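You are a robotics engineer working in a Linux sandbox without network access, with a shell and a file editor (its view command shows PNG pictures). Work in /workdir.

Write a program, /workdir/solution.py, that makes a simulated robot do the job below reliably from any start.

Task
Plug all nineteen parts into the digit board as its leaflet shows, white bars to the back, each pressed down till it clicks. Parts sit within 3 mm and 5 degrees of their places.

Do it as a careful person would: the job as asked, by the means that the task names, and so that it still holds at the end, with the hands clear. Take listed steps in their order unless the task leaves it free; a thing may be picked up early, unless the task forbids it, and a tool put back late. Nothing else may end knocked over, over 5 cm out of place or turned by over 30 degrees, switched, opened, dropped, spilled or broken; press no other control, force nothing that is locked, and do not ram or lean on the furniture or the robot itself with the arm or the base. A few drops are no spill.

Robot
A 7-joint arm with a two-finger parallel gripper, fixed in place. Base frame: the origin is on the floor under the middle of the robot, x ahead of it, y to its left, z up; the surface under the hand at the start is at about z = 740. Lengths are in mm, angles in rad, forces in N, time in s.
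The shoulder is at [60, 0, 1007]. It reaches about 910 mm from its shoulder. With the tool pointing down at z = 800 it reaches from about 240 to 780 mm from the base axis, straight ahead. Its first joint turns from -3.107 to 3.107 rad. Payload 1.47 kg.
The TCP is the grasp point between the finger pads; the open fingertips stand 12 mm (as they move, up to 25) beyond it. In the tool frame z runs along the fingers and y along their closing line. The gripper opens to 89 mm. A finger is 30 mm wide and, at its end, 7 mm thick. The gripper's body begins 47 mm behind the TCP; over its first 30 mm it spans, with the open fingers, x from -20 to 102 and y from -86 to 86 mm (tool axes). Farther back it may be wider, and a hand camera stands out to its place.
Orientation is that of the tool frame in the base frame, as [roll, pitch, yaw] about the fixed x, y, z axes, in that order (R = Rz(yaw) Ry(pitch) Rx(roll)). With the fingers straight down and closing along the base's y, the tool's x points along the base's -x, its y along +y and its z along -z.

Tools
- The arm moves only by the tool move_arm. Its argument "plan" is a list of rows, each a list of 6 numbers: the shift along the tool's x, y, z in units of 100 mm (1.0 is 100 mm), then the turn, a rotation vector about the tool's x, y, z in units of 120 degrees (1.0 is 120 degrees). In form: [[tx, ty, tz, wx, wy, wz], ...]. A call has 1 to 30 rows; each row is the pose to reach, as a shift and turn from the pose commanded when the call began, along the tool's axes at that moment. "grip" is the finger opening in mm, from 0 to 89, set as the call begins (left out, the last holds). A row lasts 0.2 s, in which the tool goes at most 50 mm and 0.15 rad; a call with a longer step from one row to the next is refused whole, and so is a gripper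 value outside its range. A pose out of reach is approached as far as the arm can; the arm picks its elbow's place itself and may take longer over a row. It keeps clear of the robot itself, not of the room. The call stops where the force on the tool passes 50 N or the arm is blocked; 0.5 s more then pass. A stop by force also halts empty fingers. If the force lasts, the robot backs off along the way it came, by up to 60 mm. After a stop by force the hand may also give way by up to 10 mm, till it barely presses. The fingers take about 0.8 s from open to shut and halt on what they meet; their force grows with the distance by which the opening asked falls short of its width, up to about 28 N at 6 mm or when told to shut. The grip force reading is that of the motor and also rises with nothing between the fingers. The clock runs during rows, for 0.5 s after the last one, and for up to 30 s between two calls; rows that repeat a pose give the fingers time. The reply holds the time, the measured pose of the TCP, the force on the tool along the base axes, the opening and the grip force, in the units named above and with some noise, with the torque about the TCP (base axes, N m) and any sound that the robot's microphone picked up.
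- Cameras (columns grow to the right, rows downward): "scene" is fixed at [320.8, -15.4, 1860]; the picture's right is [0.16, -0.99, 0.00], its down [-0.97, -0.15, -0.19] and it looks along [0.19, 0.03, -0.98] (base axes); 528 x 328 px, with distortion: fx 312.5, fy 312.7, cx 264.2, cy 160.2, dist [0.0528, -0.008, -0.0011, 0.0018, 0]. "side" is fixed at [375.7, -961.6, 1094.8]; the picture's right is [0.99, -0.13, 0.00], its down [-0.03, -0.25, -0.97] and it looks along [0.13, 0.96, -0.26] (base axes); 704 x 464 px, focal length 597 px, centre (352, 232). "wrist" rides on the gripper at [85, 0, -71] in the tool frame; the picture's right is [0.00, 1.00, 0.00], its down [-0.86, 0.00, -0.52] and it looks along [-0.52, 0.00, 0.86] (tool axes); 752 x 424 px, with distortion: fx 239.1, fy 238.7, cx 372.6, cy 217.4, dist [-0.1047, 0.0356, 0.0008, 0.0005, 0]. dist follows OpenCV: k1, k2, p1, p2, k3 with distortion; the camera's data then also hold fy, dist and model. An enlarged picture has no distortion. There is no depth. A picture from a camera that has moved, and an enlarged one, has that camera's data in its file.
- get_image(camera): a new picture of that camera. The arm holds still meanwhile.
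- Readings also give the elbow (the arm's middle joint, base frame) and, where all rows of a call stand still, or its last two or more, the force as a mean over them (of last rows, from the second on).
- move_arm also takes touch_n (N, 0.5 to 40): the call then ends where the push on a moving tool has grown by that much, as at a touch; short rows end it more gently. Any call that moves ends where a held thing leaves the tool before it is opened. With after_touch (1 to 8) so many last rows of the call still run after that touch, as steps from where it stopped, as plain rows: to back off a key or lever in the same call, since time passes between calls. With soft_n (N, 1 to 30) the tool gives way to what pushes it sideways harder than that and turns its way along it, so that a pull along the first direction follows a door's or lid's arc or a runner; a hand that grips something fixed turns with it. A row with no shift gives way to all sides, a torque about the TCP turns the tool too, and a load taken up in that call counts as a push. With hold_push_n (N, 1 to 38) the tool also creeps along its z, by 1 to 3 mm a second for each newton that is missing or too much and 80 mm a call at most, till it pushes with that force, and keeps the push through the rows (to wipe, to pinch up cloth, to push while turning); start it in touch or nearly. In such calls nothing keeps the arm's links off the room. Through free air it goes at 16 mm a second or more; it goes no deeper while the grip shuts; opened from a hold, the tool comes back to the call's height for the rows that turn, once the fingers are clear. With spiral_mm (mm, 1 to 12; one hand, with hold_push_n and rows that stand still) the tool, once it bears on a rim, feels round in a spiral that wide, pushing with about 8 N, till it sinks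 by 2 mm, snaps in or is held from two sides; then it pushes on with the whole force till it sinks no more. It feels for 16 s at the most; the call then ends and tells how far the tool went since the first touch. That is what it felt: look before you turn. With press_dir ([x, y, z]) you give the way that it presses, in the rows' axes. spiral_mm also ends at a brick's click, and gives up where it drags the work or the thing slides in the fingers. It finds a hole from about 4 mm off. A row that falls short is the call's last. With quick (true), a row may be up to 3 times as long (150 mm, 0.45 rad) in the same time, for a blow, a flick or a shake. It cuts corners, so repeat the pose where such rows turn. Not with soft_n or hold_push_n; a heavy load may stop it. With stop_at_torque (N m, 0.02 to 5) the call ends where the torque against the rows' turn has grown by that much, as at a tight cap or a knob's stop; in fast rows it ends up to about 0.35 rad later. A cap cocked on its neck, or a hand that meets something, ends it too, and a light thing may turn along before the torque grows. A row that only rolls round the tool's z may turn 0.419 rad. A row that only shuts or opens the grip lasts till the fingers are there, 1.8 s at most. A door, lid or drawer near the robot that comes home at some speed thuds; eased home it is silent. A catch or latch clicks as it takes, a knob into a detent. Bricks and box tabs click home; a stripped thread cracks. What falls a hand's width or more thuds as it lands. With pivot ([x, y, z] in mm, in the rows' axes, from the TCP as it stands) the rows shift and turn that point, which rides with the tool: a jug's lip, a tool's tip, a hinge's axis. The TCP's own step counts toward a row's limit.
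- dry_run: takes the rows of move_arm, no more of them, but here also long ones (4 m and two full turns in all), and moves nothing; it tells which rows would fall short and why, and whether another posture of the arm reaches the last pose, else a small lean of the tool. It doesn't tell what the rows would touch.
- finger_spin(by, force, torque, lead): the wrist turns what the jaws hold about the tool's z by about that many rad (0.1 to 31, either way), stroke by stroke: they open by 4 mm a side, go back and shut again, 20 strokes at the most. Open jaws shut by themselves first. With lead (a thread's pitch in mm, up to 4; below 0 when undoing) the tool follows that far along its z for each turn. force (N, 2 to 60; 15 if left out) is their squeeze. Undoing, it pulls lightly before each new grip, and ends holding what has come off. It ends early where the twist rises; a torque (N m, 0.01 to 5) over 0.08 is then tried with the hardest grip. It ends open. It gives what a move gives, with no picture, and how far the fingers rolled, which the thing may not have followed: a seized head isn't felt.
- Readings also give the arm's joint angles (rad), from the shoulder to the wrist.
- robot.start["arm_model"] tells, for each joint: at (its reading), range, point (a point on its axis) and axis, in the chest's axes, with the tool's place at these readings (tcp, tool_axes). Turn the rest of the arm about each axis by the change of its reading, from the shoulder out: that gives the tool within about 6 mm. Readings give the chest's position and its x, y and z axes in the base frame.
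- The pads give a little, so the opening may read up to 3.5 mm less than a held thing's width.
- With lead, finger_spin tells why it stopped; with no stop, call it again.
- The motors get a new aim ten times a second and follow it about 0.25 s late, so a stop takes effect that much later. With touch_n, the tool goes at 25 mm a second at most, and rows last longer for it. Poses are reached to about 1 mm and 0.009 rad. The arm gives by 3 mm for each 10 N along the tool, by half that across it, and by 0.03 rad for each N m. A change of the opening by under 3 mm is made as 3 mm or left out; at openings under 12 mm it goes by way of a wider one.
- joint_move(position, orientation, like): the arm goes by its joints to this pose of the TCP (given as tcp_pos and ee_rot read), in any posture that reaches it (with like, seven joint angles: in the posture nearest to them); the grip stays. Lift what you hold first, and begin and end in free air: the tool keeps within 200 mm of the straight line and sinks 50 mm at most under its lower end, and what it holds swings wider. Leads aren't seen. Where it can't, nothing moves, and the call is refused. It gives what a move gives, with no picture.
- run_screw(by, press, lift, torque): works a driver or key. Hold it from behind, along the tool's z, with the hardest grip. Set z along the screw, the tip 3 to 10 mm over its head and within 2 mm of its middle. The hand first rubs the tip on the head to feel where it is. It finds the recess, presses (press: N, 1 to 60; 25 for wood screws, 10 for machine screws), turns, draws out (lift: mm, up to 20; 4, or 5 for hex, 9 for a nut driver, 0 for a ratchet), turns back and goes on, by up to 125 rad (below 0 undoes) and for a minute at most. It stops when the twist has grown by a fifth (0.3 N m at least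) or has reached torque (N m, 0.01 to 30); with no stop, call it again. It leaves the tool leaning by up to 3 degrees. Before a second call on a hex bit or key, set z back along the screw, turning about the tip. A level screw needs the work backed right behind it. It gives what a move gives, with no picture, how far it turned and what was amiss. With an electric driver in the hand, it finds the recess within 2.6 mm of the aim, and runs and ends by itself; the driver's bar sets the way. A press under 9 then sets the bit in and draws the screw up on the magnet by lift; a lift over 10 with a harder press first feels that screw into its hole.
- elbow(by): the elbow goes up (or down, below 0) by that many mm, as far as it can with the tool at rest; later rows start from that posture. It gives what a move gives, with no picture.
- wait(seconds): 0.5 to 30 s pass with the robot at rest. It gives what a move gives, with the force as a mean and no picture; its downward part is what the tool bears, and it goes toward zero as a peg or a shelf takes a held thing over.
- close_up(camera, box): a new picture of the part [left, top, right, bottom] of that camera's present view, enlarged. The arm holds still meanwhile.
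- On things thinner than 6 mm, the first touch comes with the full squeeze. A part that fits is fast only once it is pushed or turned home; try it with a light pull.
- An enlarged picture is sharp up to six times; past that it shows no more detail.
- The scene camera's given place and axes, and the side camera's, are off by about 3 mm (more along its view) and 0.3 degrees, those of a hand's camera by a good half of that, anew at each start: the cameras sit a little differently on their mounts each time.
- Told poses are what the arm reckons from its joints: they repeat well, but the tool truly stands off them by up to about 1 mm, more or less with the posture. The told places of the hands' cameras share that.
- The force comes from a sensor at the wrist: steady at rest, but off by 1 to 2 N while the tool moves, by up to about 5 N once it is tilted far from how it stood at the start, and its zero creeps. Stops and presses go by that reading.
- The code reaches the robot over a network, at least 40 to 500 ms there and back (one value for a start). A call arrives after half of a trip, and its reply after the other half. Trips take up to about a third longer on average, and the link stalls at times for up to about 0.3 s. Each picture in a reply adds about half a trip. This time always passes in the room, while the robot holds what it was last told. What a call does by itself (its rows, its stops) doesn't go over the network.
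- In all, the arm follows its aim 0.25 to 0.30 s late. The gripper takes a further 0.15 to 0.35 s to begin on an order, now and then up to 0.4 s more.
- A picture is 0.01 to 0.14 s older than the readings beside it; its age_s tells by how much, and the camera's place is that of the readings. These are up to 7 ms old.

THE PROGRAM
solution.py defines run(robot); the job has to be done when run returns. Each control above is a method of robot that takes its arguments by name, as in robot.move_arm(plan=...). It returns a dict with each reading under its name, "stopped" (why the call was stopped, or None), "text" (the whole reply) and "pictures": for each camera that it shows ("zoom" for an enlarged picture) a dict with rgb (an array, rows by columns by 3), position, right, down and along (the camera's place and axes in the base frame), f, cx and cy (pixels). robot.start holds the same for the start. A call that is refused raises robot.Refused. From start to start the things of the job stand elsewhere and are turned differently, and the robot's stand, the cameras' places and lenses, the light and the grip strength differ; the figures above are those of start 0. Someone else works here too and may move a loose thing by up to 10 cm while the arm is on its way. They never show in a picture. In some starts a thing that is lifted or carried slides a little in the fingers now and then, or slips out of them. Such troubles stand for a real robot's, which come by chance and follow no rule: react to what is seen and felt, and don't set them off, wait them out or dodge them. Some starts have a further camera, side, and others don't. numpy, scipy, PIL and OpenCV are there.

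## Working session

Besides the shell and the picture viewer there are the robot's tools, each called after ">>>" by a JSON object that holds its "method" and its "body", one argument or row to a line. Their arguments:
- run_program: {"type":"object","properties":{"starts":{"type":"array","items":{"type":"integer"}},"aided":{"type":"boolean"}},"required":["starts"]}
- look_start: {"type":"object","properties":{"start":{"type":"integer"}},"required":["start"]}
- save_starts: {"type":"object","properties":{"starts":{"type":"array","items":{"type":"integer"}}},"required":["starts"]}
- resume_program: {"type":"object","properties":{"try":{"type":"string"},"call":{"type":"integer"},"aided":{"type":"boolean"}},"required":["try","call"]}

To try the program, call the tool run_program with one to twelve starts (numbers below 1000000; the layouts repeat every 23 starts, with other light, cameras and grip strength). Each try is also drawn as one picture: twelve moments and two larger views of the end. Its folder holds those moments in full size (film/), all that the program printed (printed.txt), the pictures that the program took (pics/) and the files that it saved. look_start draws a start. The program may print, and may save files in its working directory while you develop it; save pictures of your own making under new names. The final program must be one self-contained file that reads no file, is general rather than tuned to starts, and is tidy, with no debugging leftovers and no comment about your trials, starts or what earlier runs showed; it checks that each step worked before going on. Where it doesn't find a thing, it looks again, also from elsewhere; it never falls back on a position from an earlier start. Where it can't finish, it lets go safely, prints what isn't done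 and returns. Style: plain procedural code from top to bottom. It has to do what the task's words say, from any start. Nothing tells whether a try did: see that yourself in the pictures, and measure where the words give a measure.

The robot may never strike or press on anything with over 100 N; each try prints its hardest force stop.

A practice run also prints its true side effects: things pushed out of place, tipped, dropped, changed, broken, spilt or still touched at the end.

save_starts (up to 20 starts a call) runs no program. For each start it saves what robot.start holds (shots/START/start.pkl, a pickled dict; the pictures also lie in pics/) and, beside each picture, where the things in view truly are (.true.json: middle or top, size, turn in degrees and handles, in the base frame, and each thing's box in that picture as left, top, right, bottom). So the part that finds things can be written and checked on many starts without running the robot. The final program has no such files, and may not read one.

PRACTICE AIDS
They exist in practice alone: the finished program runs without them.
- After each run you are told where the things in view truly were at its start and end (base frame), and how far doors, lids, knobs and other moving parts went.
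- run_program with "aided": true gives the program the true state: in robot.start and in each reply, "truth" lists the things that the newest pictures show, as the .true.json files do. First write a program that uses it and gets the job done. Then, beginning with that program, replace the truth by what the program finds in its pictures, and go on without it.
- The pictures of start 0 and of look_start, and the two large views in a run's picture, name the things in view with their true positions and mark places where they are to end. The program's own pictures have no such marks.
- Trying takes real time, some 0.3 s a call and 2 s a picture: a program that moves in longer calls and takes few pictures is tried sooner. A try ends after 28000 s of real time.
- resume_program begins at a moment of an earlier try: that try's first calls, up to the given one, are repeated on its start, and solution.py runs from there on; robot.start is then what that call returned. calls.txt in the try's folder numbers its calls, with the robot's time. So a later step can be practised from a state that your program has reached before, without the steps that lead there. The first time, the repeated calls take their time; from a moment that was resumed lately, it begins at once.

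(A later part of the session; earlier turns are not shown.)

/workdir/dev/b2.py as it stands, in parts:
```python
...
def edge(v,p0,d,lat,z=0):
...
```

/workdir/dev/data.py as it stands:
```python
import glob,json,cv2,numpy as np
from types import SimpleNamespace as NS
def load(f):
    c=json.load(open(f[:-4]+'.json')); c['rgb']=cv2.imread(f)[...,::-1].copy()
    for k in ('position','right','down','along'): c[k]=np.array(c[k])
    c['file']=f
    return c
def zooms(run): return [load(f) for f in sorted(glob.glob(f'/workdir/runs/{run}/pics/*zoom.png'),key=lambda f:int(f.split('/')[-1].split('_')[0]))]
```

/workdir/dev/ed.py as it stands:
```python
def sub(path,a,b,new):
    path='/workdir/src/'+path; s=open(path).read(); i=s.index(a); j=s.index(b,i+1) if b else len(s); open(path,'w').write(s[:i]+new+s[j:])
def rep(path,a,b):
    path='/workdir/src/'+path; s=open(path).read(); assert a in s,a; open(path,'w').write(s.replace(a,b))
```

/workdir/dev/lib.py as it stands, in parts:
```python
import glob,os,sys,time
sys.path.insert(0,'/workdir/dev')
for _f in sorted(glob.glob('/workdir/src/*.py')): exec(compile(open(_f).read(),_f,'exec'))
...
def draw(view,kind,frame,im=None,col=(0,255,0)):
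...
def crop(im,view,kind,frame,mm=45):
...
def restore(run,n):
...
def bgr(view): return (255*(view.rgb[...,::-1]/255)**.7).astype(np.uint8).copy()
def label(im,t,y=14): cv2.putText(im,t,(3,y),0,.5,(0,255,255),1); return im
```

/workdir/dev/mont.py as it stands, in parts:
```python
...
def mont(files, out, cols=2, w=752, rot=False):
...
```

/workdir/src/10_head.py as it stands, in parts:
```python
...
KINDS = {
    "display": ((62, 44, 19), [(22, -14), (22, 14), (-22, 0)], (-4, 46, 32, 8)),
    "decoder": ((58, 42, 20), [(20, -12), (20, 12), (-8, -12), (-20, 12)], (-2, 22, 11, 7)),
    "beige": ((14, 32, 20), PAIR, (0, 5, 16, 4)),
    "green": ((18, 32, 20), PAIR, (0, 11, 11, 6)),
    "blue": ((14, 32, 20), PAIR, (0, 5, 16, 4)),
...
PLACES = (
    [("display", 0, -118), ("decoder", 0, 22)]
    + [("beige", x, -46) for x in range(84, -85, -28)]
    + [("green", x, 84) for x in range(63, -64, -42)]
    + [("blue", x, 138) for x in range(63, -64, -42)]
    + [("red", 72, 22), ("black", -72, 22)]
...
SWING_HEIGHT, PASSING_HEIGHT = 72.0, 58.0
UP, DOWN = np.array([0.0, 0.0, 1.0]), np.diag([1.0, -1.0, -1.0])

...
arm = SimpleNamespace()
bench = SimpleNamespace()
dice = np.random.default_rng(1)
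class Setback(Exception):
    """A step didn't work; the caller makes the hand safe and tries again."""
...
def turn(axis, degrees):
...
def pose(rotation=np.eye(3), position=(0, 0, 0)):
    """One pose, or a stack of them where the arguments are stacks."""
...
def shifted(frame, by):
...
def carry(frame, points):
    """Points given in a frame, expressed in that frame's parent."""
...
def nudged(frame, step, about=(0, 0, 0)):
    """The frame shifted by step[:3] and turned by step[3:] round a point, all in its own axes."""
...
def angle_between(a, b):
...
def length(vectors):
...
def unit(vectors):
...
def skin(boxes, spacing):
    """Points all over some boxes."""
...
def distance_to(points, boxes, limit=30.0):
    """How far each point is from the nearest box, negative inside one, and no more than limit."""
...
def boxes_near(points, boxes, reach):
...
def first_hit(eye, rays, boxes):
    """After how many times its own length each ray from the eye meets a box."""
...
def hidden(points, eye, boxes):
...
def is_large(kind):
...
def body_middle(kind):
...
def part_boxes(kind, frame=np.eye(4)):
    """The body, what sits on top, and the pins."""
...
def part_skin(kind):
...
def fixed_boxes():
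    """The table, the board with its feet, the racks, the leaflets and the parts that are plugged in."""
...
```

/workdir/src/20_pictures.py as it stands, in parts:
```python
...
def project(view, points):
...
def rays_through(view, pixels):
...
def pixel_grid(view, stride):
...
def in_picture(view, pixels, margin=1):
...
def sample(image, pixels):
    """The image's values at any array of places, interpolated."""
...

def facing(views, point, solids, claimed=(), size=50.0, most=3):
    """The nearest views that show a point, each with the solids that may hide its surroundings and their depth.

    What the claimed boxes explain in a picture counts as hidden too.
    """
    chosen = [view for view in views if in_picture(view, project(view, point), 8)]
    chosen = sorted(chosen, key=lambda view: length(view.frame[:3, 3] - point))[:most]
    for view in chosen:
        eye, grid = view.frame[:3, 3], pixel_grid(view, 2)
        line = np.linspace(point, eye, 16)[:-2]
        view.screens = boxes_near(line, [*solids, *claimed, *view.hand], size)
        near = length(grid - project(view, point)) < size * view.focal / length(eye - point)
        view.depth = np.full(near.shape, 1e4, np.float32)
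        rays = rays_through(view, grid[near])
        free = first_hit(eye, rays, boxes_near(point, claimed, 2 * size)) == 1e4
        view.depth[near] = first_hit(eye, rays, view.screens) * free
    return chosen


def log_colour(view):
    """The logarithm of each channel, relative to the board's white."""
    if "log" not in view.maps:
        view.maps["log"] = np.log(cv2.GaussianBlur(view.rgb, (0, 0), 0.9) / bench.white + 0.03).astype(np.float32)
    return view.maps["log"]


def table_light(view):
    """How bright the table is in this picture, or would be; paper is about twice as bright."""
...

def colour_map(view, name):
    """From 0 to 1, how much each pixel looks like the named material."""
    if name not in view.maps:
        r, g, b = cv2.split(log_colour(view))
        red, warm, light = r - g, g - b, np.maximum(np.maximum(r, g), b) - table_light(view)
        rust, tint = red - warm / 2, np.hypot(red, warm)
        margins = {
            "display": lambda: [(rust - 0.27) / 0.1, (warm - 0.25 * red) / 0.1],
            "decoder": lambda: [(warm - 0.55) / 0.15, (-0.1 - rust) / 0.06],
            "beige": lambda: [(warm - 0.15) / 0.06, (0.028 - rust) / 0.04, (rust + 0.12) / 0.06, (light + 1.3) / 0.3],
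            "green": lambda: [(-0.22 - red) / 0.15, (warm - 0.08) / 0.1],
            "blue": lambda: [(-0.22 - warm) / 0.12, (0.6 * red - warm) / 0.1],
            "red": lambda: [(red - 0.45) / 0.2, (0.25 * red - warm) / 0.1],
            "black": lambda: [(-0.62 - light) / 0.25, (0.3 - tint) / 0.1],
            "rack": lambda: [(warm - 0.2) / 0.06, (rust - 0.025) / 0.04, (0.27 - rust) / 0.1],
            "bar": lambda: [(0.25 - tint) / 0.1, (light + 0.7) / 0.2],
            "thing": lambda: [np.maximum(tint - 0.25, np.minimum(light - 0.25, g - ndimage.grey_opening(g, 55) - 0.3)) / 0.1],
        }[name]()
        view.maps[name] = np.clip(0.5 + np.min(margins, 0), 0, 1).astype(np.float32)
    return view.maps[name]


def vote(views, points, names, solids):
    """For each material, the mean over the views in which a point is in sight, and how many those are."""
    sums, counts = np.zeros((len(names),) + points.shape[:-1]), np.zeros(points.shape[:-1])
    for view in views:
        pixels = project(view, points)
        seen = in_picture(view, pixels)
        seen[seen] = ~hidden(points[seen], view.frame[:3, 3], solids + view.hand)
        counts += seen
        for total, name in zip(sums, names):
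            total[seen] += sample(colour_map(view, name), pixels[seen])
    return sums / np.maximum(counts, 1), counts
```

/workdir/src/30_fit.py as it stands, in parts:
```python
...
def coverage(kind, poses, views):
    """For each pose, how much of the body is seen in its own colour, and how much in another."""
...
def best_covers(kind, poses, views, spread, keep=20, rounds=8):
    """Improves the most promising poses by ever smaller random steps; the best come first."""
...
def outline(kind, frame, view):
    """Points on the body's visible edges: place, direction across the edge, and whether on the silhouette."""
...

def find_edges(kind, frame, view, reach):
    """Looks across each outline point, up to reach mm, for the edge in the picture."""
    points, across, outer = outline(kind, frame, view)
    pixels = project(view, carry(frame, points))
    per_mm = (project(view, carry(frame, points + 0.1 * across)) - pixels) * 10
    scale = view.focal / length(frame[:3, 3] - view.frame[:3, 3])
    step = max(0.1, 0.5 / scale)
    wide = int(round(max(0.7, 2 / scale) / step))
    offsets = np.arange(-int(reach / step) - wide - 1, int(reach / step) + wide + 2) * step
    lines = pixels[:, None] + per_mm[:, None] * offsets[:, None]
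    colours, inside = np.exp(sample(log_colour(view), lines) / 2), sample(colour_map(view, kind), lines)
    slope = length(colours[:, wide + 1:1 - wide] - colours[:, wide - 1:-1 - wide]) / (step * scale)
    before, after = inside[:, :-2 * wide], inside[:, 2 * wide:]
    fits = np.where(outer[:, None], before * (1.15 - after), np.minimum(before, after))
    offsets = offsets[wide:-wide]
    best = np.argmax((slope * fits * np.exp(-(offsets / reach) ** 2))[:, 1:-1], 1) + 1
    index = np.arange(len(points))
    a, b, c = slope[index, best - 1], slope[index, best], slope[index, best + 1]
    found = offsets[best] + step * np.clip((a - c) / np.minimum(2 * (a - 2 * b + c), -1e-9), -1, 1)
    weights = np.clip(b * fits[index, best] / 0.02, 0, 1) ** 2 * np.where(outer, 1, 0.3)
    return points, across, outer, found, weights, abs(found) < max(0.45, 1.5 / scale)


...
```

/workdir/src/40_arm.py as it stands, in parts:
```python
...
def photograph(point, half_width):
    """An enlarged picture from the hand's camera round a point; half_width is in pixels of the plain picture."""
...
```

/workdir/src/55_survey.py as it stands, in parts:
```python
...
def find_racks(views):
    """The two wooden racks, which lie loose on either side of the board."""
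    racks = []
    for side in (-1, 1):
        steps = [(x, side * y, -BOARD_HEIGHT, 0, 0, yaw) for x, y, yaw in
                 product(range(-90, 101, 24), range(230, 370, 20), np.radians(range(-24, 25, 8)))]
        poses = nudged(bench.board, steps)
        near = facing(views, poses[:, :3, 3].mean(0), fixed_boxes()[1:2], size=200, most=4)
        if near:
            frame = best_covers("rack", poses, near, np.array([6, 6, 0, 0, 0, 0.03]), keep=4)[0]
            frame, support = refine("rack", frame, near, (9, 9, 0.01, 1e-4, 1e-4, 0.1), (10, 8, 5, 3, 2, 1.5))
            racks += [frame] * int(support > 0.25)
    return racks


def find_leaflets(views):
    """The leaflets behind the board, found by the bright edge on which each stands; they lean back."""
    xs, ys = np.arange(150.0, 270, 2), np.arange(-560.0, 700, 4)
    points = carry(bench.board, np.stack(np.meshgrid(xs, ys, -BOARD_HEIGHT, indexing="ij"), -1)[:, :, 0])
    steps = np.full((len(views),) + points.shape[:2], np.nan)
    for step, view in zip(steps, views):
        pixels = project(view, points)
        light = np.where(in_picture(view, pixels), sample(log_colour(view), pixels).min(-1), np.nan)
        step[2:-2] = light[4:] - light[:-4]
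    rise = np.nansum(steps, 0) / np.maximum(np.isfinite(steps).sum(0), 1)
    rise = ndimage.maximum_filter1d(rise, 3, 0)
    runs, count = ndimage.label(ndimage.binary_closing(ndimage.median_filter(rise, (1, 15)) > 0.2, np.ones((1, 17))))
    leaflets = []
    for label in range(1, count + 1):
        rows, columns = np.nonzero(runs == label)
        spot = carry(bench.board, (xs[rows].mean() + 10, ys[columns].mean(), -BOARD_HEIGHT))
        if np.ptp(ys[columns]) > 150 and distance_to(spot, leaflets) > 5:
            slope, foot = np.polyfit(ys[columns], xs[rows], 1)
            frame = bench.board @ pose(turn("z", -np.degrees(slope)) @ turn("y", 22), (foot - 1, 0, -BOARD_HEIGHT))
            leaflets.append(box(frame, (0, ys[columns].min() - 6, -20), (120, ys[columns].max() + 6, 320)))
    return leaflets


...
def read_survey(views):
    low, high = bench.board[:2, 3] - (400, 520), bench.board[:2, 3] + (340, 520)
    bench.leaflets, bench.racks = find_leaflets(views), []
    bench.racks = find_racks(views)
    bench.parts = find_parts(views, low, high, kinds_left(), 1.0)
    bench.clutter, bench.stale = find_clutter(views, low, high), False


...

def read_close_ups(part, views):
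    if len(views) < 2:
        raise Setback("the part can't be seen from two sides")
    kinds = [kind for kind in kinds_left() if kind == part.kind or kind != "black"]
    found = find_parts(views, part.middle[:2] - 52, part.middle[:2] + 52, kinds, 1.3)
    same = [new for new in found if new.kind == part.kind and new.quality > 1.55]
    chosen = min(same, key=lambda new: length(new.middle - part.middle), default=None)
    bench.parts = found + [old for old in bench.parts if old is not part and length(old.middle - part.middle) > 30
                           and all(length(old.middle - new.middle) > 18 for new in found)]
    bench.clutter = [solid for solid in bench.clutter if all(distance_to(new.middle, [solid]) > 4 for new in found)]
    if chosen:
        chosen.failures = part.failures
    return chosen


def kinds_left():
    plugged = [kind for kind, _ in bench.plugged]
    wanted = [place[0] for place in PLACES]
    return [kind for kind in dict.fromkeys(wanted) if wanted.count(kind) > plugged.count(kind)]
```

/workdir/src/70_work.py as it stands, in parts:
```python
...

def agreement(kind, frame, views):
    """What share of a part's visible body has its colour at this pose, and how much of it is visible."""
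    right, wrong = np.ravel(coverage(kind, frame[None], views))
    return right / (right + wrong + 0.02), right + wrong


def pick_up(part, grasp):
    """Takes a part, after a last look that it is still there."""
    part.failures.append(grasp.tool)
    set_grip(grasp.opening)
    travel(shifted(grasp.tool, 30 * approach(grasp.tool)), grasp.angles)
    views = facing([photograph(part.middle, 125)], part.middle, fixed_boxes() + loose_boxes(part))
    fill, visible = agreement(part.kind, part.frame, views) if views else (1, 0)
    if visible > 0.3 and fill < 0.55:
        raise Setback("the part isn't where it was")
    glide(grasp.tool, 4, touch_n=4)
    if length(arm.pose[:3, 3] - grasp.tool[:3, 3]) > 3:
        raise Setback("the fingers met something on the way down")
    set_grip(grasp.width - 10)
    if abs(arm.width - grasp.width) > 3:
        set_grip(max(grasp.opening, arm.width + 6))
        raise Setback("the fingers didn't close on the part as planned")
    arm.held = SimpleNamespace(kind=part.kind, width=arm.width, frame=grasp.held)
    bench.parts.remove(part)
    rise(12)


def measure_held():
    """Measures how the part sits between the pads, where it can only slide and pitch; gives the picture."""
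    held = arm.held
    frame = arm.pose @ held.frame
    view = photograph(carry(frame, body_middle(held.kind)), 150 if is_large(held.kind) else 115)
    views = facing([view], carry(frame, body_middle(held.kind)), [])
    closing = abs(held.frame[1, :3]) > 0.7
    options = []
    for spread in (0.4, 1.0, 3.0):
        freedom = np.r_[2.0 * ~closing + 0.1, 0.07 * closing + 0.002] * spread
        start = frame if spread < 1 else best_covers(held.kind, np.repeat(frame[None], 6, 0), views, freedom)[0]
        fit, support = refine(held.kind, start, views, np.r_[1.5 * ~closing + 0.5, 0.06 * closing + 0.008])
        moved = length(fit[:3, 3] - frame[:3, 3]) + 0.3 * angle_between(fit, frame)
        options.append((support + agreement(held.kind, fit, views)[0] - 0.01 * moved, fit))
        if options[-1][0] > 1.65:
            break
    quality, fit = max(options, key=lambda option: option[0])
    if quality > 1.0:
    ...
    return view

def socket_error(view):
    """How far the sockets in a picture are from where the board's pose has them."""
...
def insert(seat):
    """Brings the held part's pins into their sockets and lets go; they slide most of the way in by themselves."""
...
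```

View /tmp/o.png

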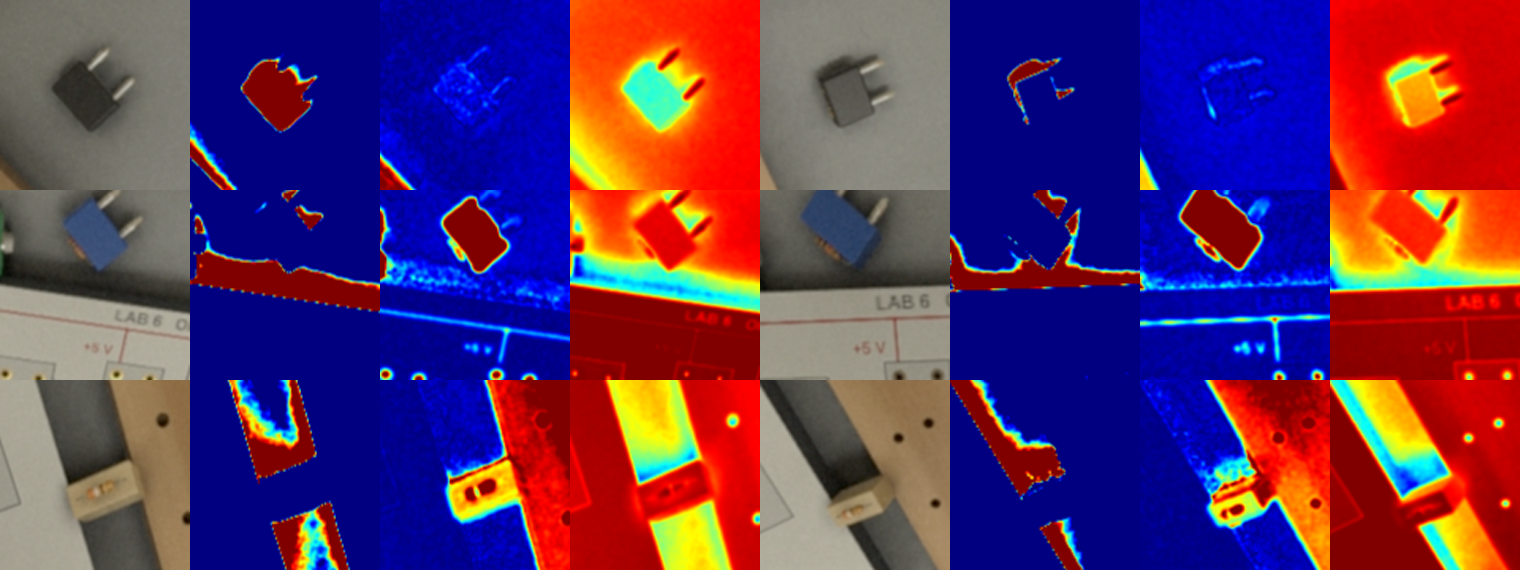

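```bash
cd /workdir && cp -r src /tmp/src_v1 && cat > /tmp/e1.py <<'EOF'
import sys; sys.path.insert(0,'/workdir/dev')
from ed import *
sub('20_pictures.py','def facing(','def log_colour',r'''def showing(views, point, margin=14.0):
    """The views that have a point and so many mm round it in the picture, the nearest first."""
    ranges = [length(view.frame[:3, 3] - point) for view in views]
    return [views[k] for k in np.argsort(ranges) if in_picture(views[k], project(views[k], point), margin * views[k].focal / ranges[k])]


def facing(views, point, solids, claimed=(), size=55.0, most=3):
    """The nearest views that show a point, each with the solids that may hide its surroundings and their depth.

    What the claimed boxes explain in a picture counts as hidden too.
    """
    chosen = showing(views, point)[:most]
    for view in chosen:
        eye, grid = view.frame[:3, 3], pixel_grid(view, 2)
        line = np.linspace(point, eye, 16)[:-2]
        view.screens = boxes_near(line, [*solids, *claimed, *view.hand], size)
        near = length(grid - project(view, point)) < size * view.focal / length(eye - point)
        view.depth = np.full(near.shape, 1e4, np.float32)
        rays = rays_through(view, grid[near])
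        free = first_hit(eye, rays, boxes_near(point, claimed, 2 * size)) == 1e4
        view.depth[near] = first_hit(eye, rays, view.screens) * free
    return chosen


''')
sub('20_pictures.py','def colour_map','def vote',r'''def darkness(view, light):
    """How much darker each pixel is than its surroundings, beyond the shade at the foot of the board and the racks."""
    eye, rays = view.frame[:3, 3], rays_through(view, pixel_grid(view, 2))
    walls = fixed_boxes()[1:2] + [part_boxes("rack", rack)[0] for rack in bench.racks]
    met = eye + rays * first_hit(eye, rays, fixed_boxes()[:1] + walls)[..., None]
    shade = sum(0.7 * np.exp(-np.maximum(distance_to(met, [wall], 40), 0) / 10) for wall in walls) * (met[..., 2] < bench.table + 19)
    lit = np.minimum(light + cv2.resize(shade.astype(np.float32), light.shape[::-1]), 0.1)
    span = int(55 * view.focal / max(eye[2] - bench.table, 150))
    return np.maximum(ndimage.grey_closing(cv2.blur(lit, (5, 5)), span), -0.45) - lit


def colour_map(view, name):
    """From 0 to 1, how much each pixel looks like the named material."""
    if name not in view.maps:
        r, g, b = cv2.split(log_colour(view))
        red, warm, light = r - g, g - b, np.maximum(np.maximum(r, g), b) - table_light(view)
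        rust, tint = red - warm / 2, np.hypot(red, warm)
        margins = {
            "display": lambda: [(rust - 0.27) / 0.1, (warm - 0.25 * red) / 0.1],
            "decoder": lambda: [(warm - 0.55) / 0.15, (-0.1 - rust) / 0.06],
            "beige": lambda: [(warm - 0.15) / 0.06, (0.028 - rust) / 0.04, (rust + 0.12) / 0.06, (light + 1.3) / 0.3],
            "green": lambda: [(-0.22 - red) / 0.15, (warm - 0.08) / 0.1],
            "blue": lambda: [(-0.22 - warm) / 0.12, (0.6 * red - warm) / 0.1],
            "red": lambda: [(red - 0.45) / 0.2, (0.25 * red - warm) / 0.1],
            "black": lambda: [(darkness(view, light) - 0.36) / 0.25, (0.3 - tint) / 0.1],
            "rack": lambda: [(warm - 0.2) / 0.06, (rust - 0.025) / 0.04, (0.27 - rust) / 0.1],
            "bar": lambda: [(0.25 - tint) / 0.1, (light + 0.7) / 0.2],
            "paper": lambda: [(light - 0.2) / 0.2, (0.2 - tint) / 0.1],
            "thing": lambda: [np.maximum(tint - 0.25, np.minimum(light - 0.25, g - ndimage.grey_opening(g, 55) - 0.3)) / 0.1],
        }[name]()
        view.maps[name] = np.clip(0.5 + np.min(margins, 0), 0, 1).astype(np.float32)
    return view.maps[name]


''')
sub('20_pictures.py','def vote',None,r'''def vote(views, points, names, solids, claimed=()):
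    """For each material, the mean over the views in which a point is in sight, and how many those are."""
    sums, counts = np.zeros((len(names),) + points.shape[:-1]), np.zeros(points.shape[:-1])
    for view in views:
        eye, pixels, rays = view.frame[:3, 3], project(view, points), rays_through(view, pixel_grid(view, 3))
        depth = first_hit(eye, rays, solids + view.hand) * (first_hit(eye, rays, claimed) == 1e4)
        seen = in_picture(view, pixels, 2)
        columns, rows = np.round(pixels[seen] / 3).astype(int).T
        seen[seen] = (points[seen] - eye) @ view.frame[:3, 2] < depth[rows, columns]
        counts += seen
        for total, name in zip(sums, names):
            total[seen] += sample(colour_map(view, name), pixels[seen])
    return sums / np.maximum(counts, 1), counts
''')
sub('30_fit.py','def find_edges',None,r'''def profiles(kind, frame, view, reach):
    """Across each outline point, at offsets up to reach mm: the picture's slope, and how well the colours suit an edge."""
    points, across, outer = outline(kind, frame, view)
    pixels = project(view, carry(frame, points))
    per_mm = (project(view, carry(frame, points + 0.1 * across)) - pixels) * 10
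    scale = view.focal / length(frame[:3, 3] - view.frame[:3, 3])
    step = max(0.1, 0.5 / scale)
    wide = int(round(max(0.7, 2 / scale) / step))
    offsets = np.arange(-int(reach / step) - wide - 1, int(reach / step) + wide + 2) * step
    lines = pixels[:, None] + per_mm[:, None] * offsets[:, None]
    colours, inside = np.exp(sample(log_colour(view), lines) / 2), sample(colour_map(view, kind), lines)
    slope = length(colours[:, wide + 1:1 - wide] - colours[:, wide - 1:-1 - wide]) / (step * scale)
    before, after = inside[:, :-2 * wide], inside[:, 2 * wide:]
    suits = np.where(outer[:, None], (before + 0.1) * (1.2 - after), np.minimum(before, after) + 0.1)
    return points, across, outer, offsets[wide:-wide], slope, np.minimum(suits, 1)


def refine(kind, frame, views, slack=(5, 5, 5, 0.3, 0.3, 0.3), reaches=(2.5, 2.0, 1.5, 1.0, 0.8)):
    """Moves the pose till the outline lies on the pictures' edges; slack is how far it may be off along each axis."""
    middle, moved = body_middle(kind), np.zeros(6)
    stiffness = np.diag(1 / np.square(slack))
    for reach in reaches:
        normal, pull = stiffness.copy(), -stiffness @ moved
        for view in views:
            points, across, outer, offsets, slope, suits = profiles(kind, frame, view, reach)
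            index = np.arange(len(points))
            best = np.argmax((slope * suits * np.exp(-(offsets / reach) ** 2))[:, 1:-1], 1) + 1
            a, b, c = slope[index, best - 1], slope[index, best], slope[index, best + 1]
            found = offsets[best] + (offsets[1] - offsets[0]) * np.clip((a - c) / np.minimum(2 * (a - 2 * b + c), -1e-9), -1, 1)
            weights = np.clip(b * suits[index, best] / 0.02, 0, 1) ** 2 * np.where(outer, 1, 0.5)
            weights = weights / (1 + (found / (0.4 * reach)) ** 2) ** 2 / 0.4 ** 2
            jacobian = np.hstack([across, np.cross(points - middle, across)])
            normal += jacobian.T * weights @ jacobian
            pull += jacobian.T @ (weights * found)
        step = np.linalg.solve(normal, pull)
        frame, moved = nudged(frame, step, middle), moved + step
    return frame


def edge_support(kind, frame, views):
    """What share of the outline lies on crisp edges, as opposed to plain surfaces and soft shadows."""
    hits, count = 0.0, 10.0
    for view in views:
        pixel = length(frame[:3, 3] - view.frame[:3, 3]) / view.focal
        tolerance = max(0.4, pixel)
        _, _, outer, offsets, slope, suits = profiles(kind, frame, view, tolerance + 3 * pixel)
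        peak = ((slope - 1.5 * np.minimum(slope[:, :1], slope[:, -1:])) * np.sqrt(suits))[:, abs(offsets) <= tolerance].max(1)
        crisp = np.clip(peak / 0.008, 0, 1) * (abs(offsets[(slope * suits).argmax(1)]) < tolerance + pixel)
        weights = np.where(outer, 1, 0.5)
        hits, count = hits + weights @ crisp, count + weights.sum()
    return hits / count


def marks_seen(kind, frame, views):
    """From -1 to 1, how well the pins, and the white bar, resistor or button, show where this pose has them."""
    (size_x, _, size_z), pins, top = KINDS[kind]
    shafts = carry(frame, [(x, y, -z) for x, y in pins for z in (3, 5, 7, 9, 11)])
    if is_large(kind):
        crown = carry(frame, [(size_x / 2 - 5, y, size_z + 0.1) for y in range(-14, 15, 2)])
    else:
        crown = carry(frame, [(0, y, size_z + top[3] + 0.1) for y in range(-4, 5, 2)])
    total, count = 0.0, 2.0
    for view in views:
        eye, screens = view.frame[:3, 3], view.screens + part_boxes(kind, frame)[:1 + is_large(kind)]
        across = np.cross(unit(shafts - eye), frame[:3, 2])
        lines = project(view, shafts[:, None] + unit(across)[:, None] * np.array([-3.6, -1.4, -0.7, 0, 0.7, 1.4, 3.6])[:, None])
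        light = sample(log_colour(view), lines).mean(-1)
        left, right = light[:, 1:-1] - light[:, :1], light[:, 1:-1] - light[:, -1:]
        ridge = np.maximum(np.minimum(left, right), 0.6 * np.minimum(-left, -right)).max(1)
        weights = length(across) * (in_picture(view, lines[:, 3]) & ~hidden(shafts, eye, screens))
        total, count = total + weights @ (np.clip(ridge / 0.1, 0, 2) - 1), count + weights.sum()
        pixels = project(view, crown)
        shown = sample(colour_map(view, "bar"), pixels) if is_large(kind) else 1 - sample(colour_map(view, kind), pixels)
        weights = (top[3] > 1) * (in_picture(view, pixels) & ~hidden(crown, eye, screens)) * max(unit(eye - crown[0]) @ frame[:3, 2], 0)
        total, count = total + weights @ (2 * shown - 1), count + weights.sum()
    return total / count


def agreement(kind, frame, views):
    """What share of a part's visible body has its colour at this pose, and how much of it is visible."""
    right, wrong = np.ravel(coverage(kind, frame[None], views))
    return right / (right + wrong + 0.02), right + wrong


def judged(kind, frame, views, others):
    """A part at this pose, refined and turned the way that its marks show, with a grade for its likelihood."""
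    ground = boxes_near(frame[:3, 3], fixed_boxes(), 70)
    for _ in range(3):
        frame, before = refine(kind, frame, views, reaches=(2.5, 2.5, 2.0, 1.5)), frame
        if length(frame[:3, 3] - before[:3, 3]) + 0.3 * angle_between(frame, before) < 2:
            break
    twists = np.pi * (np.eye(4, 3, -1) if is_large(kind) else np.outer(np.arange(0, 4, 1 if kind == "green" else 2) / 2, (0, 1, 0)))
    options = []
    for flip in nudged(frame, np.hstack([0 * twists, twists]), body_middle(kind)):
        flip = refine(kind, flip, views, (2, 2, 2, 0.04, 0.04, 0.04), (1.5, 1.0, 0.8))
        fill, support, marks = agreement(kind, flip, views)[0], edge_support(kind, flip, views), marks_seen(kind, flip, views)
        surface = carry(flip, part_skin(kind))
        sunk, afloat = -distance_to(surface, ground).min(), distance_to(surface, ground + others).min()
        if sunk > 2 and is_large(kind) and flip[2, 2] > 0.95:
            sunk = -distance_to(carry(flip, skin(part_boxes(kind)[:1], 15)), ground).min()
        quality = fill + support + 0.4 * marks - 0.08 * max(sunk - 2, afloat - 2, 0)
        options.append(SimpleNamespace(kind=kind, frame=flip, middle=carry(flip, body_middle(kind)), quality=quality, failures=[], dbg=(fill, support, marks, sunk)))
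    return max(options, key=lambda part: part.quality)


def fit_part(kind, seed, views, others):
    """The likeliest pose of a part near a point: lying flat if that suits the pictures well, else in any way."""
    sight = unit(sum(unit(view.frame[:3, 3] - seed) for view in views))
    spread = np.repeat([4.0 if is_large(kind) else 2.0, 0.12], 3)

    def scattered(rotations):
        heights = dice.uniform(bench.table + 5, max(seed[2], bench.table + 22) + 8, len(rotations))
        middles = seed + np.outer((heights - seed[2]) / sight[2], sight) + dice.normal(size=(len(heights), 3)) * spread[:3]
        return pose(rotations, middles - rotations @ body_middle(kind))

    resting = np.eye(3) if is_large(kind) else turn("y", 90)
    level = best_covers(kind, scattered(turn("z", np.arange(0.0, 360, 1)) @ resting), views, spread * (1, 1, 1, *abs(resting[2])), keep=6)
    options = [judged(kind, level[0], views, others)]
    if options[0].quality < SURE:
        anyhow = best_covers(kind, scattered(Rotation.random(900, random_state=dice).as_matrix()), views, spread, keep=30)
        distinct = []
        for frame in best_covers(kind, anyhow, views, spread / 2, keep=15):
            if len(distinct) < 4 and all(abs(frame[:3, :3].T @ other[:3, :3]).trace() < 2.95 for other in distinct):
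                distinct.append(frame)
                options.append(judged(kind, frame, views, others))
                if options[-1].quality > SURE or max(part.quality for part in options) < 0.6:
                    break
    return max(options, key=lambda part: part.quality)


def find_parts(views, low, high, kinds, guesses, others):
    """The parts of these kinds that the views show between two corners, trying the guesses first.

    The others are known parts, which are not looked for.
    """
    parts = []

    def claimed():
        known = bench.plugged + [(part.kind, part.frame) for part in others + parts]
        return [solid for kind, frame in known for solid in part_boxes(kind, frame)[:2]]

    for guess in guesses:
        near = facing(views, guess.middle, fixed_boxes(), claimed())
        part = judged(guess.kind, guess.frame, near, claimed()) if len(near) > 1 else None
        if part and part.quality > SURE:
            parts.append(part)
    axes = np.arange(low[0], high[0], 4.0), np.arange(low[1], high[1], 4.0), bench.table + np.array([7, 14, 22, 31, 42, 54])
    points = np.stack(np.meshgrid(*axes, indexing="ij"), -1)
    shares, counts = vote(views, points, kinds, fixed_boxes()[1:], claimed())
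    for kind, share in zip(kinds, shares * (counts > 1)):
        size = 13 if is_large(kind) else 4
        level = ndimage.uniform_filter(share, (size, size, 1))
        level -= 0.5 * ndimage.uniform_filter(share, (size + 16, size + 16, 1)) + 0.01 * np.arange(6)
        peaks = (level == ndimage.maximum_filter(level, (size + 1, size + 1, 11))) & (level > (0.12 if is_large(kind) else 0.25))
        wanted = sum(kind == place[0] for place in PLACES)
        for seed in points[peaks][np.argsort(-level[peaks])][:2 * wanted + 8]:
            near = facing(views, seed, fixed_boxes(), claimed()) if distance_to(seed, claimed()) > 3 else []
            part = fit_part(kind, seed, near, claimed()) if len(near) > 1 else None
            if part and part.quality > POSSIBLE and distance_to(part.middle, claimed()) > 3:
                parts.append(part)
    return parts
''')
rep('10_head.py','UP, DOWN =','''
# Grades of a part's fit to the pictures.
SURE, LIKELY, POSSIBLE = 2.05, 1.6, 1.0

UP, DOWN =''')
rep('55_survey.py','''            frame, support = refine("rack", frame, near, (9, 9, 0.01, 1e-4, 1e-4, 0.1), (10, 8, 5, 3, 2, 1.5))
            racks += [frame] * int(support > 0.25)''','''            frame = refine("rack", frame, near, (9, 9, 0.01, 1e-4, 1e-4, 0.1), (10, 8, 5, 3, 2, 1.5))
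            racks += [frame] * int(agreement("rack", frame, near)[0] > 0.4)''')
rep('55_survey.py','''        step[2:-2] = light[4:] - light[:-4]''','''        step[2:-2] = (light[4:] - light[:-4]) * ndimage.maximum_filter1d(sample(colour_map(view, "paper"), pixels), 3, 0)[4:]''')
rep('55_survey.py','''find_parts(views, low, high, kinds_left(), 1.0)''','''find_parts(views, low, high, kinds_left(), [part for part in bench.parts if part.quality > LIKELY], [])''')
sub('55_survey.py','def read_close_ups','def kinds_left',r'''def read_close_ups(part, views):
    """Brings the list of parts up to date round one of them; gives the best part of its kind there."""
    if len(showing(views, part.middle)) < 2:
        raise Setback("the part can't be seen from two sides")
    shown = [old for old in bench.parts if length(old.middle - part.middle) < 55 and len(showing(views, old.middle)) > 1]
    others = [old for old in bench.parts if not any(old is one for one in shown)]
    kinds = [kind for kind in kinds_left() if kind == part.kind or kind != "black"]
    guesses = [part] + [old for old in shown if old is not part and old.quality > LIKELY]
    found = find_parts(views, part.middle[:2] - 60, part.middle[:2] + 60, sorted(kinds, key=lambda kind: kind != part.kind),
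                       guesses, [old for old in others if old.quality > LIKELY])
    for new, old in product(found, shown):
        if length(new.middle - old.middle) < 15:
            new.failures = old.failures
    bench.parts = found + [old for old in others if all(length(old.middle - new.middle) > 15 for new in found)]
    bench.clutter = [solid for solid in bench.clutter if all(distance_to(new.middle, [solid]) > 4 for new in found)]
    return max((new for new in found if new.kind == part.kind), default=None,
               key=lambda new: new.quality - length(new.middle - part.middle) / 100)


''')
sub('70_work.py','def agreement','def pick_up','')
EOF
python3 /tmp/e1.py && cat > dev/c5.py <<'EOF'
import lib
from lib import *
run=sys.argv[1]; ims=[]; noprior=sys.argv[2]=='n'
ns=[int(f.split('/d')[-1][:3]) for f in sorted(glob.glob(f'/workdir/runs/{run}/d*_close.pkl'))] if len(sys.argv)<4 else map(int,sys.argv[3:])
for n in ns:
    d=restore(run,n); p=d['part']; t=time.time()
    if p.quality<1.6: continue
    for q in bench.parts:
        if noprior: q.frame=shifted(q.frame,(0,0,200))
    r=read_close_ups(p,d['V'])
    print(n,p.kind,p.middle.round(),round(p.quality,2),'->',r and f'{r.middle} {r.frame[2,:3]} q{r.quality:.2f} {np.array(r.dbg)}',round(time.time()-t,1),[f'{q.kind[:3]}{q.quality:.1f}' for q in bench.parts if length(q.middle-p.middle)<70 and q is not r])
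    if r is None or r.quality<2.05:
      for v in d['V'][:2]:
        im=bgr(v); facing([v],p.middle,[]); 
        if r: draw(v,r.kind,r.frame,im)
        ims.append(label(crop(im,v,p.kind,pose(position=p.middle),40),f'{n}'))
if ims: mont(ims[:30],'/tmp/o.png',6,250)
EOF
OMP_NUM_THREADS=1 python3 dev/c5.py 016_start0 n
```

```text
2 display [ 650. -379.  763.] 2.12 -> [ 650.29 -378.79  762.24] [-0.04 -0.    1.  ] q2.03 [0.75 0.91 0.93 1.9 ] 1.7 []
5 decoder [803. 307. 762.] 2.17 -> [801.72 306.62 762.5 ] [ 0.01 -0.    1.  ] q2.21 [0.87 0.96 0.93 1.41] 0.7 []
8 beige [ 370. -161.  747.] 2.21 -> [ 370.01 -160.88  747.25] [-1.    0.02 -0.02] q2.06 [ 0.91  0.82  0.85 -0.16] 0.8 ['bei2.2']
10 beige [ 370. -161.  747.] 2.19 -> [ 370.26 -161.5   746.4 ] [-1.   -0.    0.01] q2.16 [0.93 0.87 0.91 0.39] 0.5 ['bei2.1']
13 beige [394. -85. 746.] 2.12 -> [394.07 -85.75 746.87] [-1.   -0.01 -0.03] q2.19 [0.96 0.87 0.91 0.19] 1.1 []
16 beige [394. -85. 747.] 2.27 -> [393.87 -85.25 746.79] [-1.   -0.01 -0.02] q2.10 [0.92 0.84 0.84 0.11] 0.5 []
18 beige [394. -86. 747.] 2.23 -> [394.27 -85.48 746.43] [-1.   -0.   -0.02] q2.18 [0.95 0.87 0.88 0.41] 1.2 []
20 beige [394. -86. 747.] 2.27 -> [394.06 -85.69 747.07] [ 1.    0.   -0.01] q2.14 [ 0.96  0.82  0.91 -0.24] 0.6 []
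29 beige [438. 141. 750.] 2.21 -> [437.37 140.66 748.03] [-0.99  0.11  0.02] q2.15 [0.95 0.84 0.9  0.42] 0.5 []
34 beige [621. -43. 781.] 1.74 -> [622.77 -45.5  781.04] [-0.98  0.13 -0.17] q1.08 [ 0.65  0.44 -0.05  1.96] 1.2 ['bei1.1']
36 beige [394. -85. 747.] 2.26 -> [394.   -85.4  747.11] [-1.   -0.   -0.01] q2.15 [ 0.94  0.87  0.87 -0.31] 0.5 []
38 beige [388. -83. 749.] 3.0 -> [387.33 -84.15 746.61] [ 1.   -0.   -0.02] q2.17 [0.94 0.87 0.91 0.27] 0.5 []
41 beige [620. -44. 782.] 1.72 -> [619.79 -44.63 781.93] [ 0.14  0.72 -0.68] q1.05 [ 0.75  0.48 -0.43  0.99] 1.3 ['bei1.3']
42 beige [395. -82. 747.] 2.25 -> [395.78 -82.93 746.43] [-1. -0. -0.] q2.17 [0.94 0.89 0.84 0.3 ] 0.5 []
45 beige [620. -43. 782.] 1.7 -> [620.08 -43.68 783.55] [-0.18  0.27  0.95] q1.52 [0.89 0.79 0.46 6.25] 1.2 ['bei1.3']
50 beige [388. 310. 754.] 3.0 -> [386.1  308.61 746.49] [-1.   -0.01  0.01] q2.21 [0.96 0.88 0.91 0.32] 1.1 []
56 beige [379. -83. 747.] 2.24 -> [378.24 -82.59 746.35] [-1.    0.   -0.01] q2.14 [0.92 0.87 0.88 0.42] 0.5 []
59 beige [376. -69. 748.] 2.25 -> [375.54 -69.09 746.87] [ 1. -0. -0.] q2.19 [ 0.94  0.9   0.88 -0.16] 0.6 []
61 beige [376. -69. 746.] 2.2 -> [375.45 -69.17 746.95] [-1. -0. -0.] q2.17 [ 0.95  0.88  0.86 -0.22] 0.5 []
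64 beige [376. -68. 749.] 2.2 -> [375.59 -69.04 747.52] [-1.    0.02 -0.03] q2.13 [ 0.94  0.86  0.83 -0.31] 0.5 []
66 beige [376. -69. 746.] 2.26 -> [375.5  -69.16 746.84] [ 1.   -0.01 -0.01] q2.17 [0.94 0.89 0.84 0.05] 0.6 []
70 beige [376. -69. 749.] 2.23 -> [375.2  -68.88 746.92] [ 1.  0. -0.] q2.12 [ 0.95  0.84  0.83 -0.23] 0.8 []
76 beige [617. -41. 771.] 2.1 -> [617.97 -41.28 770.89] [1.   0.01 0.05] q2.03 [0.94 0.84 0.63 0.3 ] 1.3 ['bei1.4']
81 beige [393. -82. 748.] 2.24 -> [392.02 -82.22 746.61] [-1.    0.01 -0.01] q2.17 [0.95 0.87 0.86 0.21] 1.1 []
85 beige [674. -38. 776.] 1.61 -> None 1.3 []
89 beige [393. -84. 747.] 2.26 -> [392.83 -83.08 746.45] [ 1.   -0.01  0.  ] q2.13 [0.92 0.86 0.88 0.39] 0.6 []
93 beige [393. -83. 747.] 2.24 -> [392.52 -83.13 746.59] [-1.   -0.   -0.01] q2.13 [0.95 0.86 0.8  0.16] 0.6 []
96 beige [ 394. -189.  747.] 2.22 -> [ 393.4  -187.86  746.79] [-1.    0.02 -0.  ] q2.16 [0.93 0.87 0.89 0.17] 0.5 []
98 beige [ 727. -147.  751.] 2.24 -> [ 726.99 -146.39  750.18] [ 0.99 -0.15 -0.09] q2.09 [ 0.93  0.8   0.91 -0.43] 0.6 ['red2.3']
100 beige [378. -97. 749.] 2.09 -> [377.91 -96.73 746.8 ] [-1.    0.   -0.01] q2.16 [ 0.94  0.88  0.86 -0.05] 0.5 []
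106 beige [391. -83. 747.] 2.24 -> [390.14 -82.73 746.46] [ 1.   -0.01  0.  ] q2.16 [0.92 0.87 0.89 0.41] 0.5 []
109 beige [ 727. -146.  751.] 2.25 -> [ 727.03 -146.42  750.08] [-0.99  0.14 -0.1 ] q2.11 [ 0.93  0.82  0.91 -0.33] 1.5 ['red2.3']
111 beige [ 731. -345.  748.] 2.17 -> [ 731.67 -345.34  745.28] [ 1.    0.01 -0.06] q2.19 [0.97 0.86 0.91 2.06] 0.5 []
116 beige [ 548. -173.  767.] 1.68 -> [ 547.48 -172.87  764.93] [-0.01  0.26  0.97] q1.95 [0.83 0.92 0.49 0.87] 1.2 []
117 beige [ 727. -148.  758.] 1.93 -> [ 728.29 -154.8   748.22] [ 1.   -0.1   0.01] q2.12 [0.93 0.82 0.91 0.82] 1.0 ['red2.1']
121 beige [ 388. -184.  767.] 3.0 -> [ 374.8  -182.37  755.43] [ 0.    1.   -0.01] q2.14 [0.94 0.83 0.91 0.3 ] 0.7 []
123 beige [ 372. -188.  761.] 3.0 -> [ 361.42 -181.74  755.85] [-0. -1.  0.] q2.10 [ 0.89  0.87  0.87 -0.16] 0.7 []
125 beige [ 357. -262.  760.] 3.0 -> [ 347.85 -252.77  756.39] [ 0.  1. -0.] q2.13 [ 0.92  0.84  0.91 -0.73] 0.8 []
127 beige [ 341. -248.  762.] 3.0 -> [ 333.24 -237.92  756.06] [ 0.  1. -0.] q2.15 [ 0.91  0.87  0.91 -0.38] 0.7 []
129 beige [ 371. -293.  761.] 3.0 -> [ 363.63 -285.45  756.05] [-0. -1.  0.] q2.14 [ 0.91  0.87  0.91 -0.39] 0.7 []
131 beige [ 357. -293.  761.] 3.0 -> [ 349.17 -283.13  756.3 ] [-0.   -1.    0.03] q2.11 [ 0.89  0.87  0.88 -0.4 ] 0.7 []
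133 beige [ 341. -278.  760.] 3.0 -> [ 329.89 -271.53  756.42] [-0.   -1.   -0.01] q2.20 [ 0.94  0.9   0.91 -0.74] 0.8 []
135 beige [ 327. -278.  761.] 3.0 -> [ 320.28 -270.29  756.33] [ 0.  1. -0.] q2.16 [ 0.92  0.88  0.91 -0.63] 0.6 []
137 beige [ 326. -278.  760.] 3.0 -> [ 317.75 -269.24  755.15] [ 0.01  1.   -0.01] q2.18 [0.94 0.88 0.91 0.59] 0.8 []
139 beige [ 326. -278.  760.] 3.0 -> [ 320.58 -269.19  756.16] [ 0.  1. -0.] q2.17 [ 0.92  0.89  0.91 -0.51] 0.7 []
141 beige [ 327. -277.  760.] 3.0 -> [ 303.44 -252.64  746.38] [ 1.   -0.   -0.01] q2.22 [0.97 0.89 0.91 0.37] 0.5 []
144 green [357. 166. 749.] 2.23 -> [356.41 165.44 749.59] [1.   0.04 0.04] q2.19 [0.96 0.86 0.91 0.  ] 0.6 []
146 green [356. 165. 749.] 2.24 -> [356.6  165.49 749.12] [1.   0.04 0.02] q2.21 [0.97 0.88 0.91 0.28] 0.6 []
155 green [655.  94. 774.] 2.12 -> [654.51  93.18 772.79] [-1.    0.03 -0.04] q2.14 [0.95 0.85 0.87 0.67] 0.7 ['bla1.8']
157 green [389. -82. 750.] 3.0 -> [387.1  -85.41 748.67] [-1.    0.04  0.  ] q2.26 [0.96 0.93 0.9  0.54] 0.7 []
159 green [371.  40. 749.] 2.25 -> [370.45  39.37 749.56] [1.   0.03 0.04] q2.20 [0.96 0.88 0.9  0.04] 0.8 ['blu2.2']
164 green [678.  92. 773.] 2.17 -> [677.64  91.17 772.64] [ 1.   -0.    0.01] q2.23 [0.96 0.93 0.85 0.12] 1.0 ['gre2.2', 'blu2.3', 'bla1.5']
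```

```bash
cd /workdir && cat > /tmp/e2.py <<'EOF'
import sys; sys.path.insert(0,'/workdir/dev')
from ed import *
rep('20_pictures.py','''size=55.0, most=3):''','''size=55.0, most=3, margin=14.0):''')
rep('20_pictures.py','''showing(views, point)[:most]''','''showing(views, point, margin)[:most]''')
sub('70_work.py','def measure_held','def socket_error',r'''def fit_held(view):
    """How the held part sits between the pads, where it may have slid and turned."""
    kind, frame = arm.held.kind, arm.pose @ arm.held.frame
    view.hand = []
    views = facing([view], carry(frame, body_middle(kind)), [], margin=-20)
    slack = np.r_[2.0, 2.0, 2.0, 0.03 + 0.03 * (abs(arm.held.frame[1, :3]) > 0.7)]
    options = []
    for spread in (0, 0.5, 1, 1, 2, 2):
        start = best_covers(kind, np.repeat(frame[None], 4, 0), views, spread * slack)[0]
        fit = refine(kind, refine(kind, start, views, slack), views, slack, (1.5, 1.0, 0.8))
        moved = length(carry(fit, body_middle(kind)) - carry(frame, body_middle(kind))) + 0.3 * angle_between(fit, frame)
        options.append((edge_support(kind, fit, views) + agreement(kind, fit, views)[0] - 0.02 * moved, fit))
        if options[-1][0] > 1.7:
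            break
    quality, fit = max(options, key=lambda option: option[0])
    arm.dbg = [round(o[0], 2) for o in options]
    return np.linalg.inv(arm.pose) @ fit if quality > 1.0 else arm.held.frame


def measure_held():
    """Measures the held part's pose anew; gives the picture."""
    held = arm.held
    view = photograph(carry(arm.pose @ held.frame, body_middle(held.kind)), 170 if is_large(held.kind) else 115)
    held.frame = fit_held(view)
    return view


''')
EOF
python3 /tmp/e2.py; cat > dev/h2.py <<'EOF'
from lib import *
run=sys.argv[1]; ims=[]
ns=[int(f.split('/d')[-1][:3]) for f in sorted(glob.glob(f'/workdir/runs/{run}/d*_held.pkl'))] if len(sys.argv)<3 else list(map(int,sys.argv[2:]))
last=-9
for n in ns:
    d=restore(run,n); v=d['V'][0]; h=arm.held
    h.frame=prev if n==last+1 else d['old']; old=h.frame; last=n
    t=time.time(); prev=h.frame=fit_held(v); f=arm.pose@h.frame; D=np.linalg.inv(old)@h.frame
    print(n,h.kind,D[:3,3],np.degrees(Rotation.from_matrix(D[:3,:3]).as_rotvec()),np.array(arm.dbg),round(time.time()-t,2))
    im=bgr(v); draw(v,h.kind,f,im)
    c=project(v,carry(f,[0,0,10.])); im=cv2.getRectSubPix(im,(300,240),(float(np.clip(c[0],150,600)),float(np.clip(c[1],120,304)))) if not is_large(h.kind) else im
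    ims.append(label(im,f'{n}'))
mont(ims[:30],'/tmp/o.png',5,300)
EOF
OMP_NUM_THREADS=1 python3 dev/h2.py 016_start0
```

```text
4 display [-0.3  -1.78 -5.21] [ 0.16 -0.91 -0.24] [1.08 1.5  1.5  1.5  1.51 1.51] 0.27
7 decoder [-1.    0.58 -1.76] [1.93 0.65 0.15] [1.7  1.7  1.7  1.7  1.29 1.7 ] 0.26
12 beige [-0.7  -1.35 -3.98] [-1.21 -0.49 -0.37] [1.65 1.62 1.61 1.61 1.65 1.58] 0.22
22 beige [-2.94  2.74 -3.31] [-0.23 -7.2   1.15] [1.28 1.22 1.4  1.21 0.83 1.22] 0.2
23 beige [ 0.45  0.05 -0.56] [-0.04 -0.74 -0.32] [1.63 1.53 1.58 1.5  1.11 1.52] 0.19
24 beige [-1.23 -0.96  0.82] [-0.06  0.51  0.02] [1.45 1.42 1.43 1.38 1.12 0.94] 0.21
25 beige [ 1.07 -0.1  -0.39] [-0.06  1.48 -0.09] [1.19 1.38 1.35 1.27 1.22 1.12] 0.21
26 beige [-0.8  -0.01  1.15] [-0.72  7.71  1.73] [1.41 1.48 1.51 1.49 1.54 1.44] 0.25
27 beige [ 0.16 -0.43  0.26] [ 0.49  0.36 -0.59] [1.6  1.54 1.53 1.31 1.53 1.54] 0.25
28 beige [ 0.88  0.27 -0.11] [ 0.42 -2.67 -1.59] [1.45 1.21 1.27 1.17 1.21 1.07] 0.18
31 beige [ 2.89  0.94 -5.96] [-3.11 -5.85  9.03] [1.25 1.36 1.46 1.5  1.06 1.44] 0.23
52 beige [-0.79 -1.23 -3.09] [-0.86  1.21 -0.91] [1.63 1.62 1.64 1.64 1.62 1.62] 0.22
72 beige [-0.45  1.83 -3.09] [-0.35 -0.14  0.2 ] [1.51 1.54 1.59 1.51 1.53 1.54] 0.22
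73 beige [-0.75 -0.3  -0.14] [-3.24 -0.06  1.19] [1.64 1.65 1.68 1.52 1.69 1.58] 0.23
74 beige [0. 0. 0.] [ 0. -0. -0.] [0.57 0.47 0.59 0.84 0.74 0.62] 0.23
78 beige [-0.13 -2.1  -1.16] [-0.22 -0.19  0.18] [1.6  1.63 1.61 1.59 1.57 1.58] 0.24
83 beige [-0.07 -2.71 -1.37] [-3.56  0.11 -1.87] [1.51 1.58 1.6  1.58 1.48 1.53] 0.22
95 beige [-3.94  1.5  -3.  ] [-0.3   0.35  0.05] [1.28 1.59 1.57 1.51 1.49 1.15] 0.21
102 beige [ 0.56  1.08 -0.34] [-0.64  0.55 -0.26] [1.63 1.6  1.56 1.56 1.4  1.52] 0.22
103 beige [-0.78  0.23 -0.7 ] [-0.19 -0.32  0.21] [1.64 1.57 1.59 1.47 1.6  1.46] 0.26
108 beige [-1.36  1.37  0.04] [-0.41  1.14 -0.57] [1.7  1.69 1.67 1.63 1.19 1.11] 0.24
143 beige [ 0.14 -1.79 -6.71] [ 0.32  1.56 -0.31] [1.54 1.53 1.51 1.56 1.31 1.5 ] 0.24
148 green [-6.58  2.06  1.45] [-0.94  0.9  -1.83] [1.62 1.66 1.65 1.62 1.63 1.62] 0.24
149 green [-1.06  0.02  0.8 ] [0.07 0.33 0.55] [1.79] 0.07
150 green [ 0.49 -0.39 -0.83] [ 0.03 -0.05  0.42] [1.77] 0.06
151 green [-0.47 -0.04 -0.05] [-0.01  0.15  0.32] [1.82] 0.06
152 green [0.04 0.06 0.75] [-0.02 -0.08  0.27] [1.76] 0.06
153 green [ 0.07 -0.18  0.02] [-0.14 -0.05  0.34] [1.82] 0.07
161 green [-1.75  1.82 -0.78] [-0.22  6.76 -0.06] [1.74] 0.08
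```

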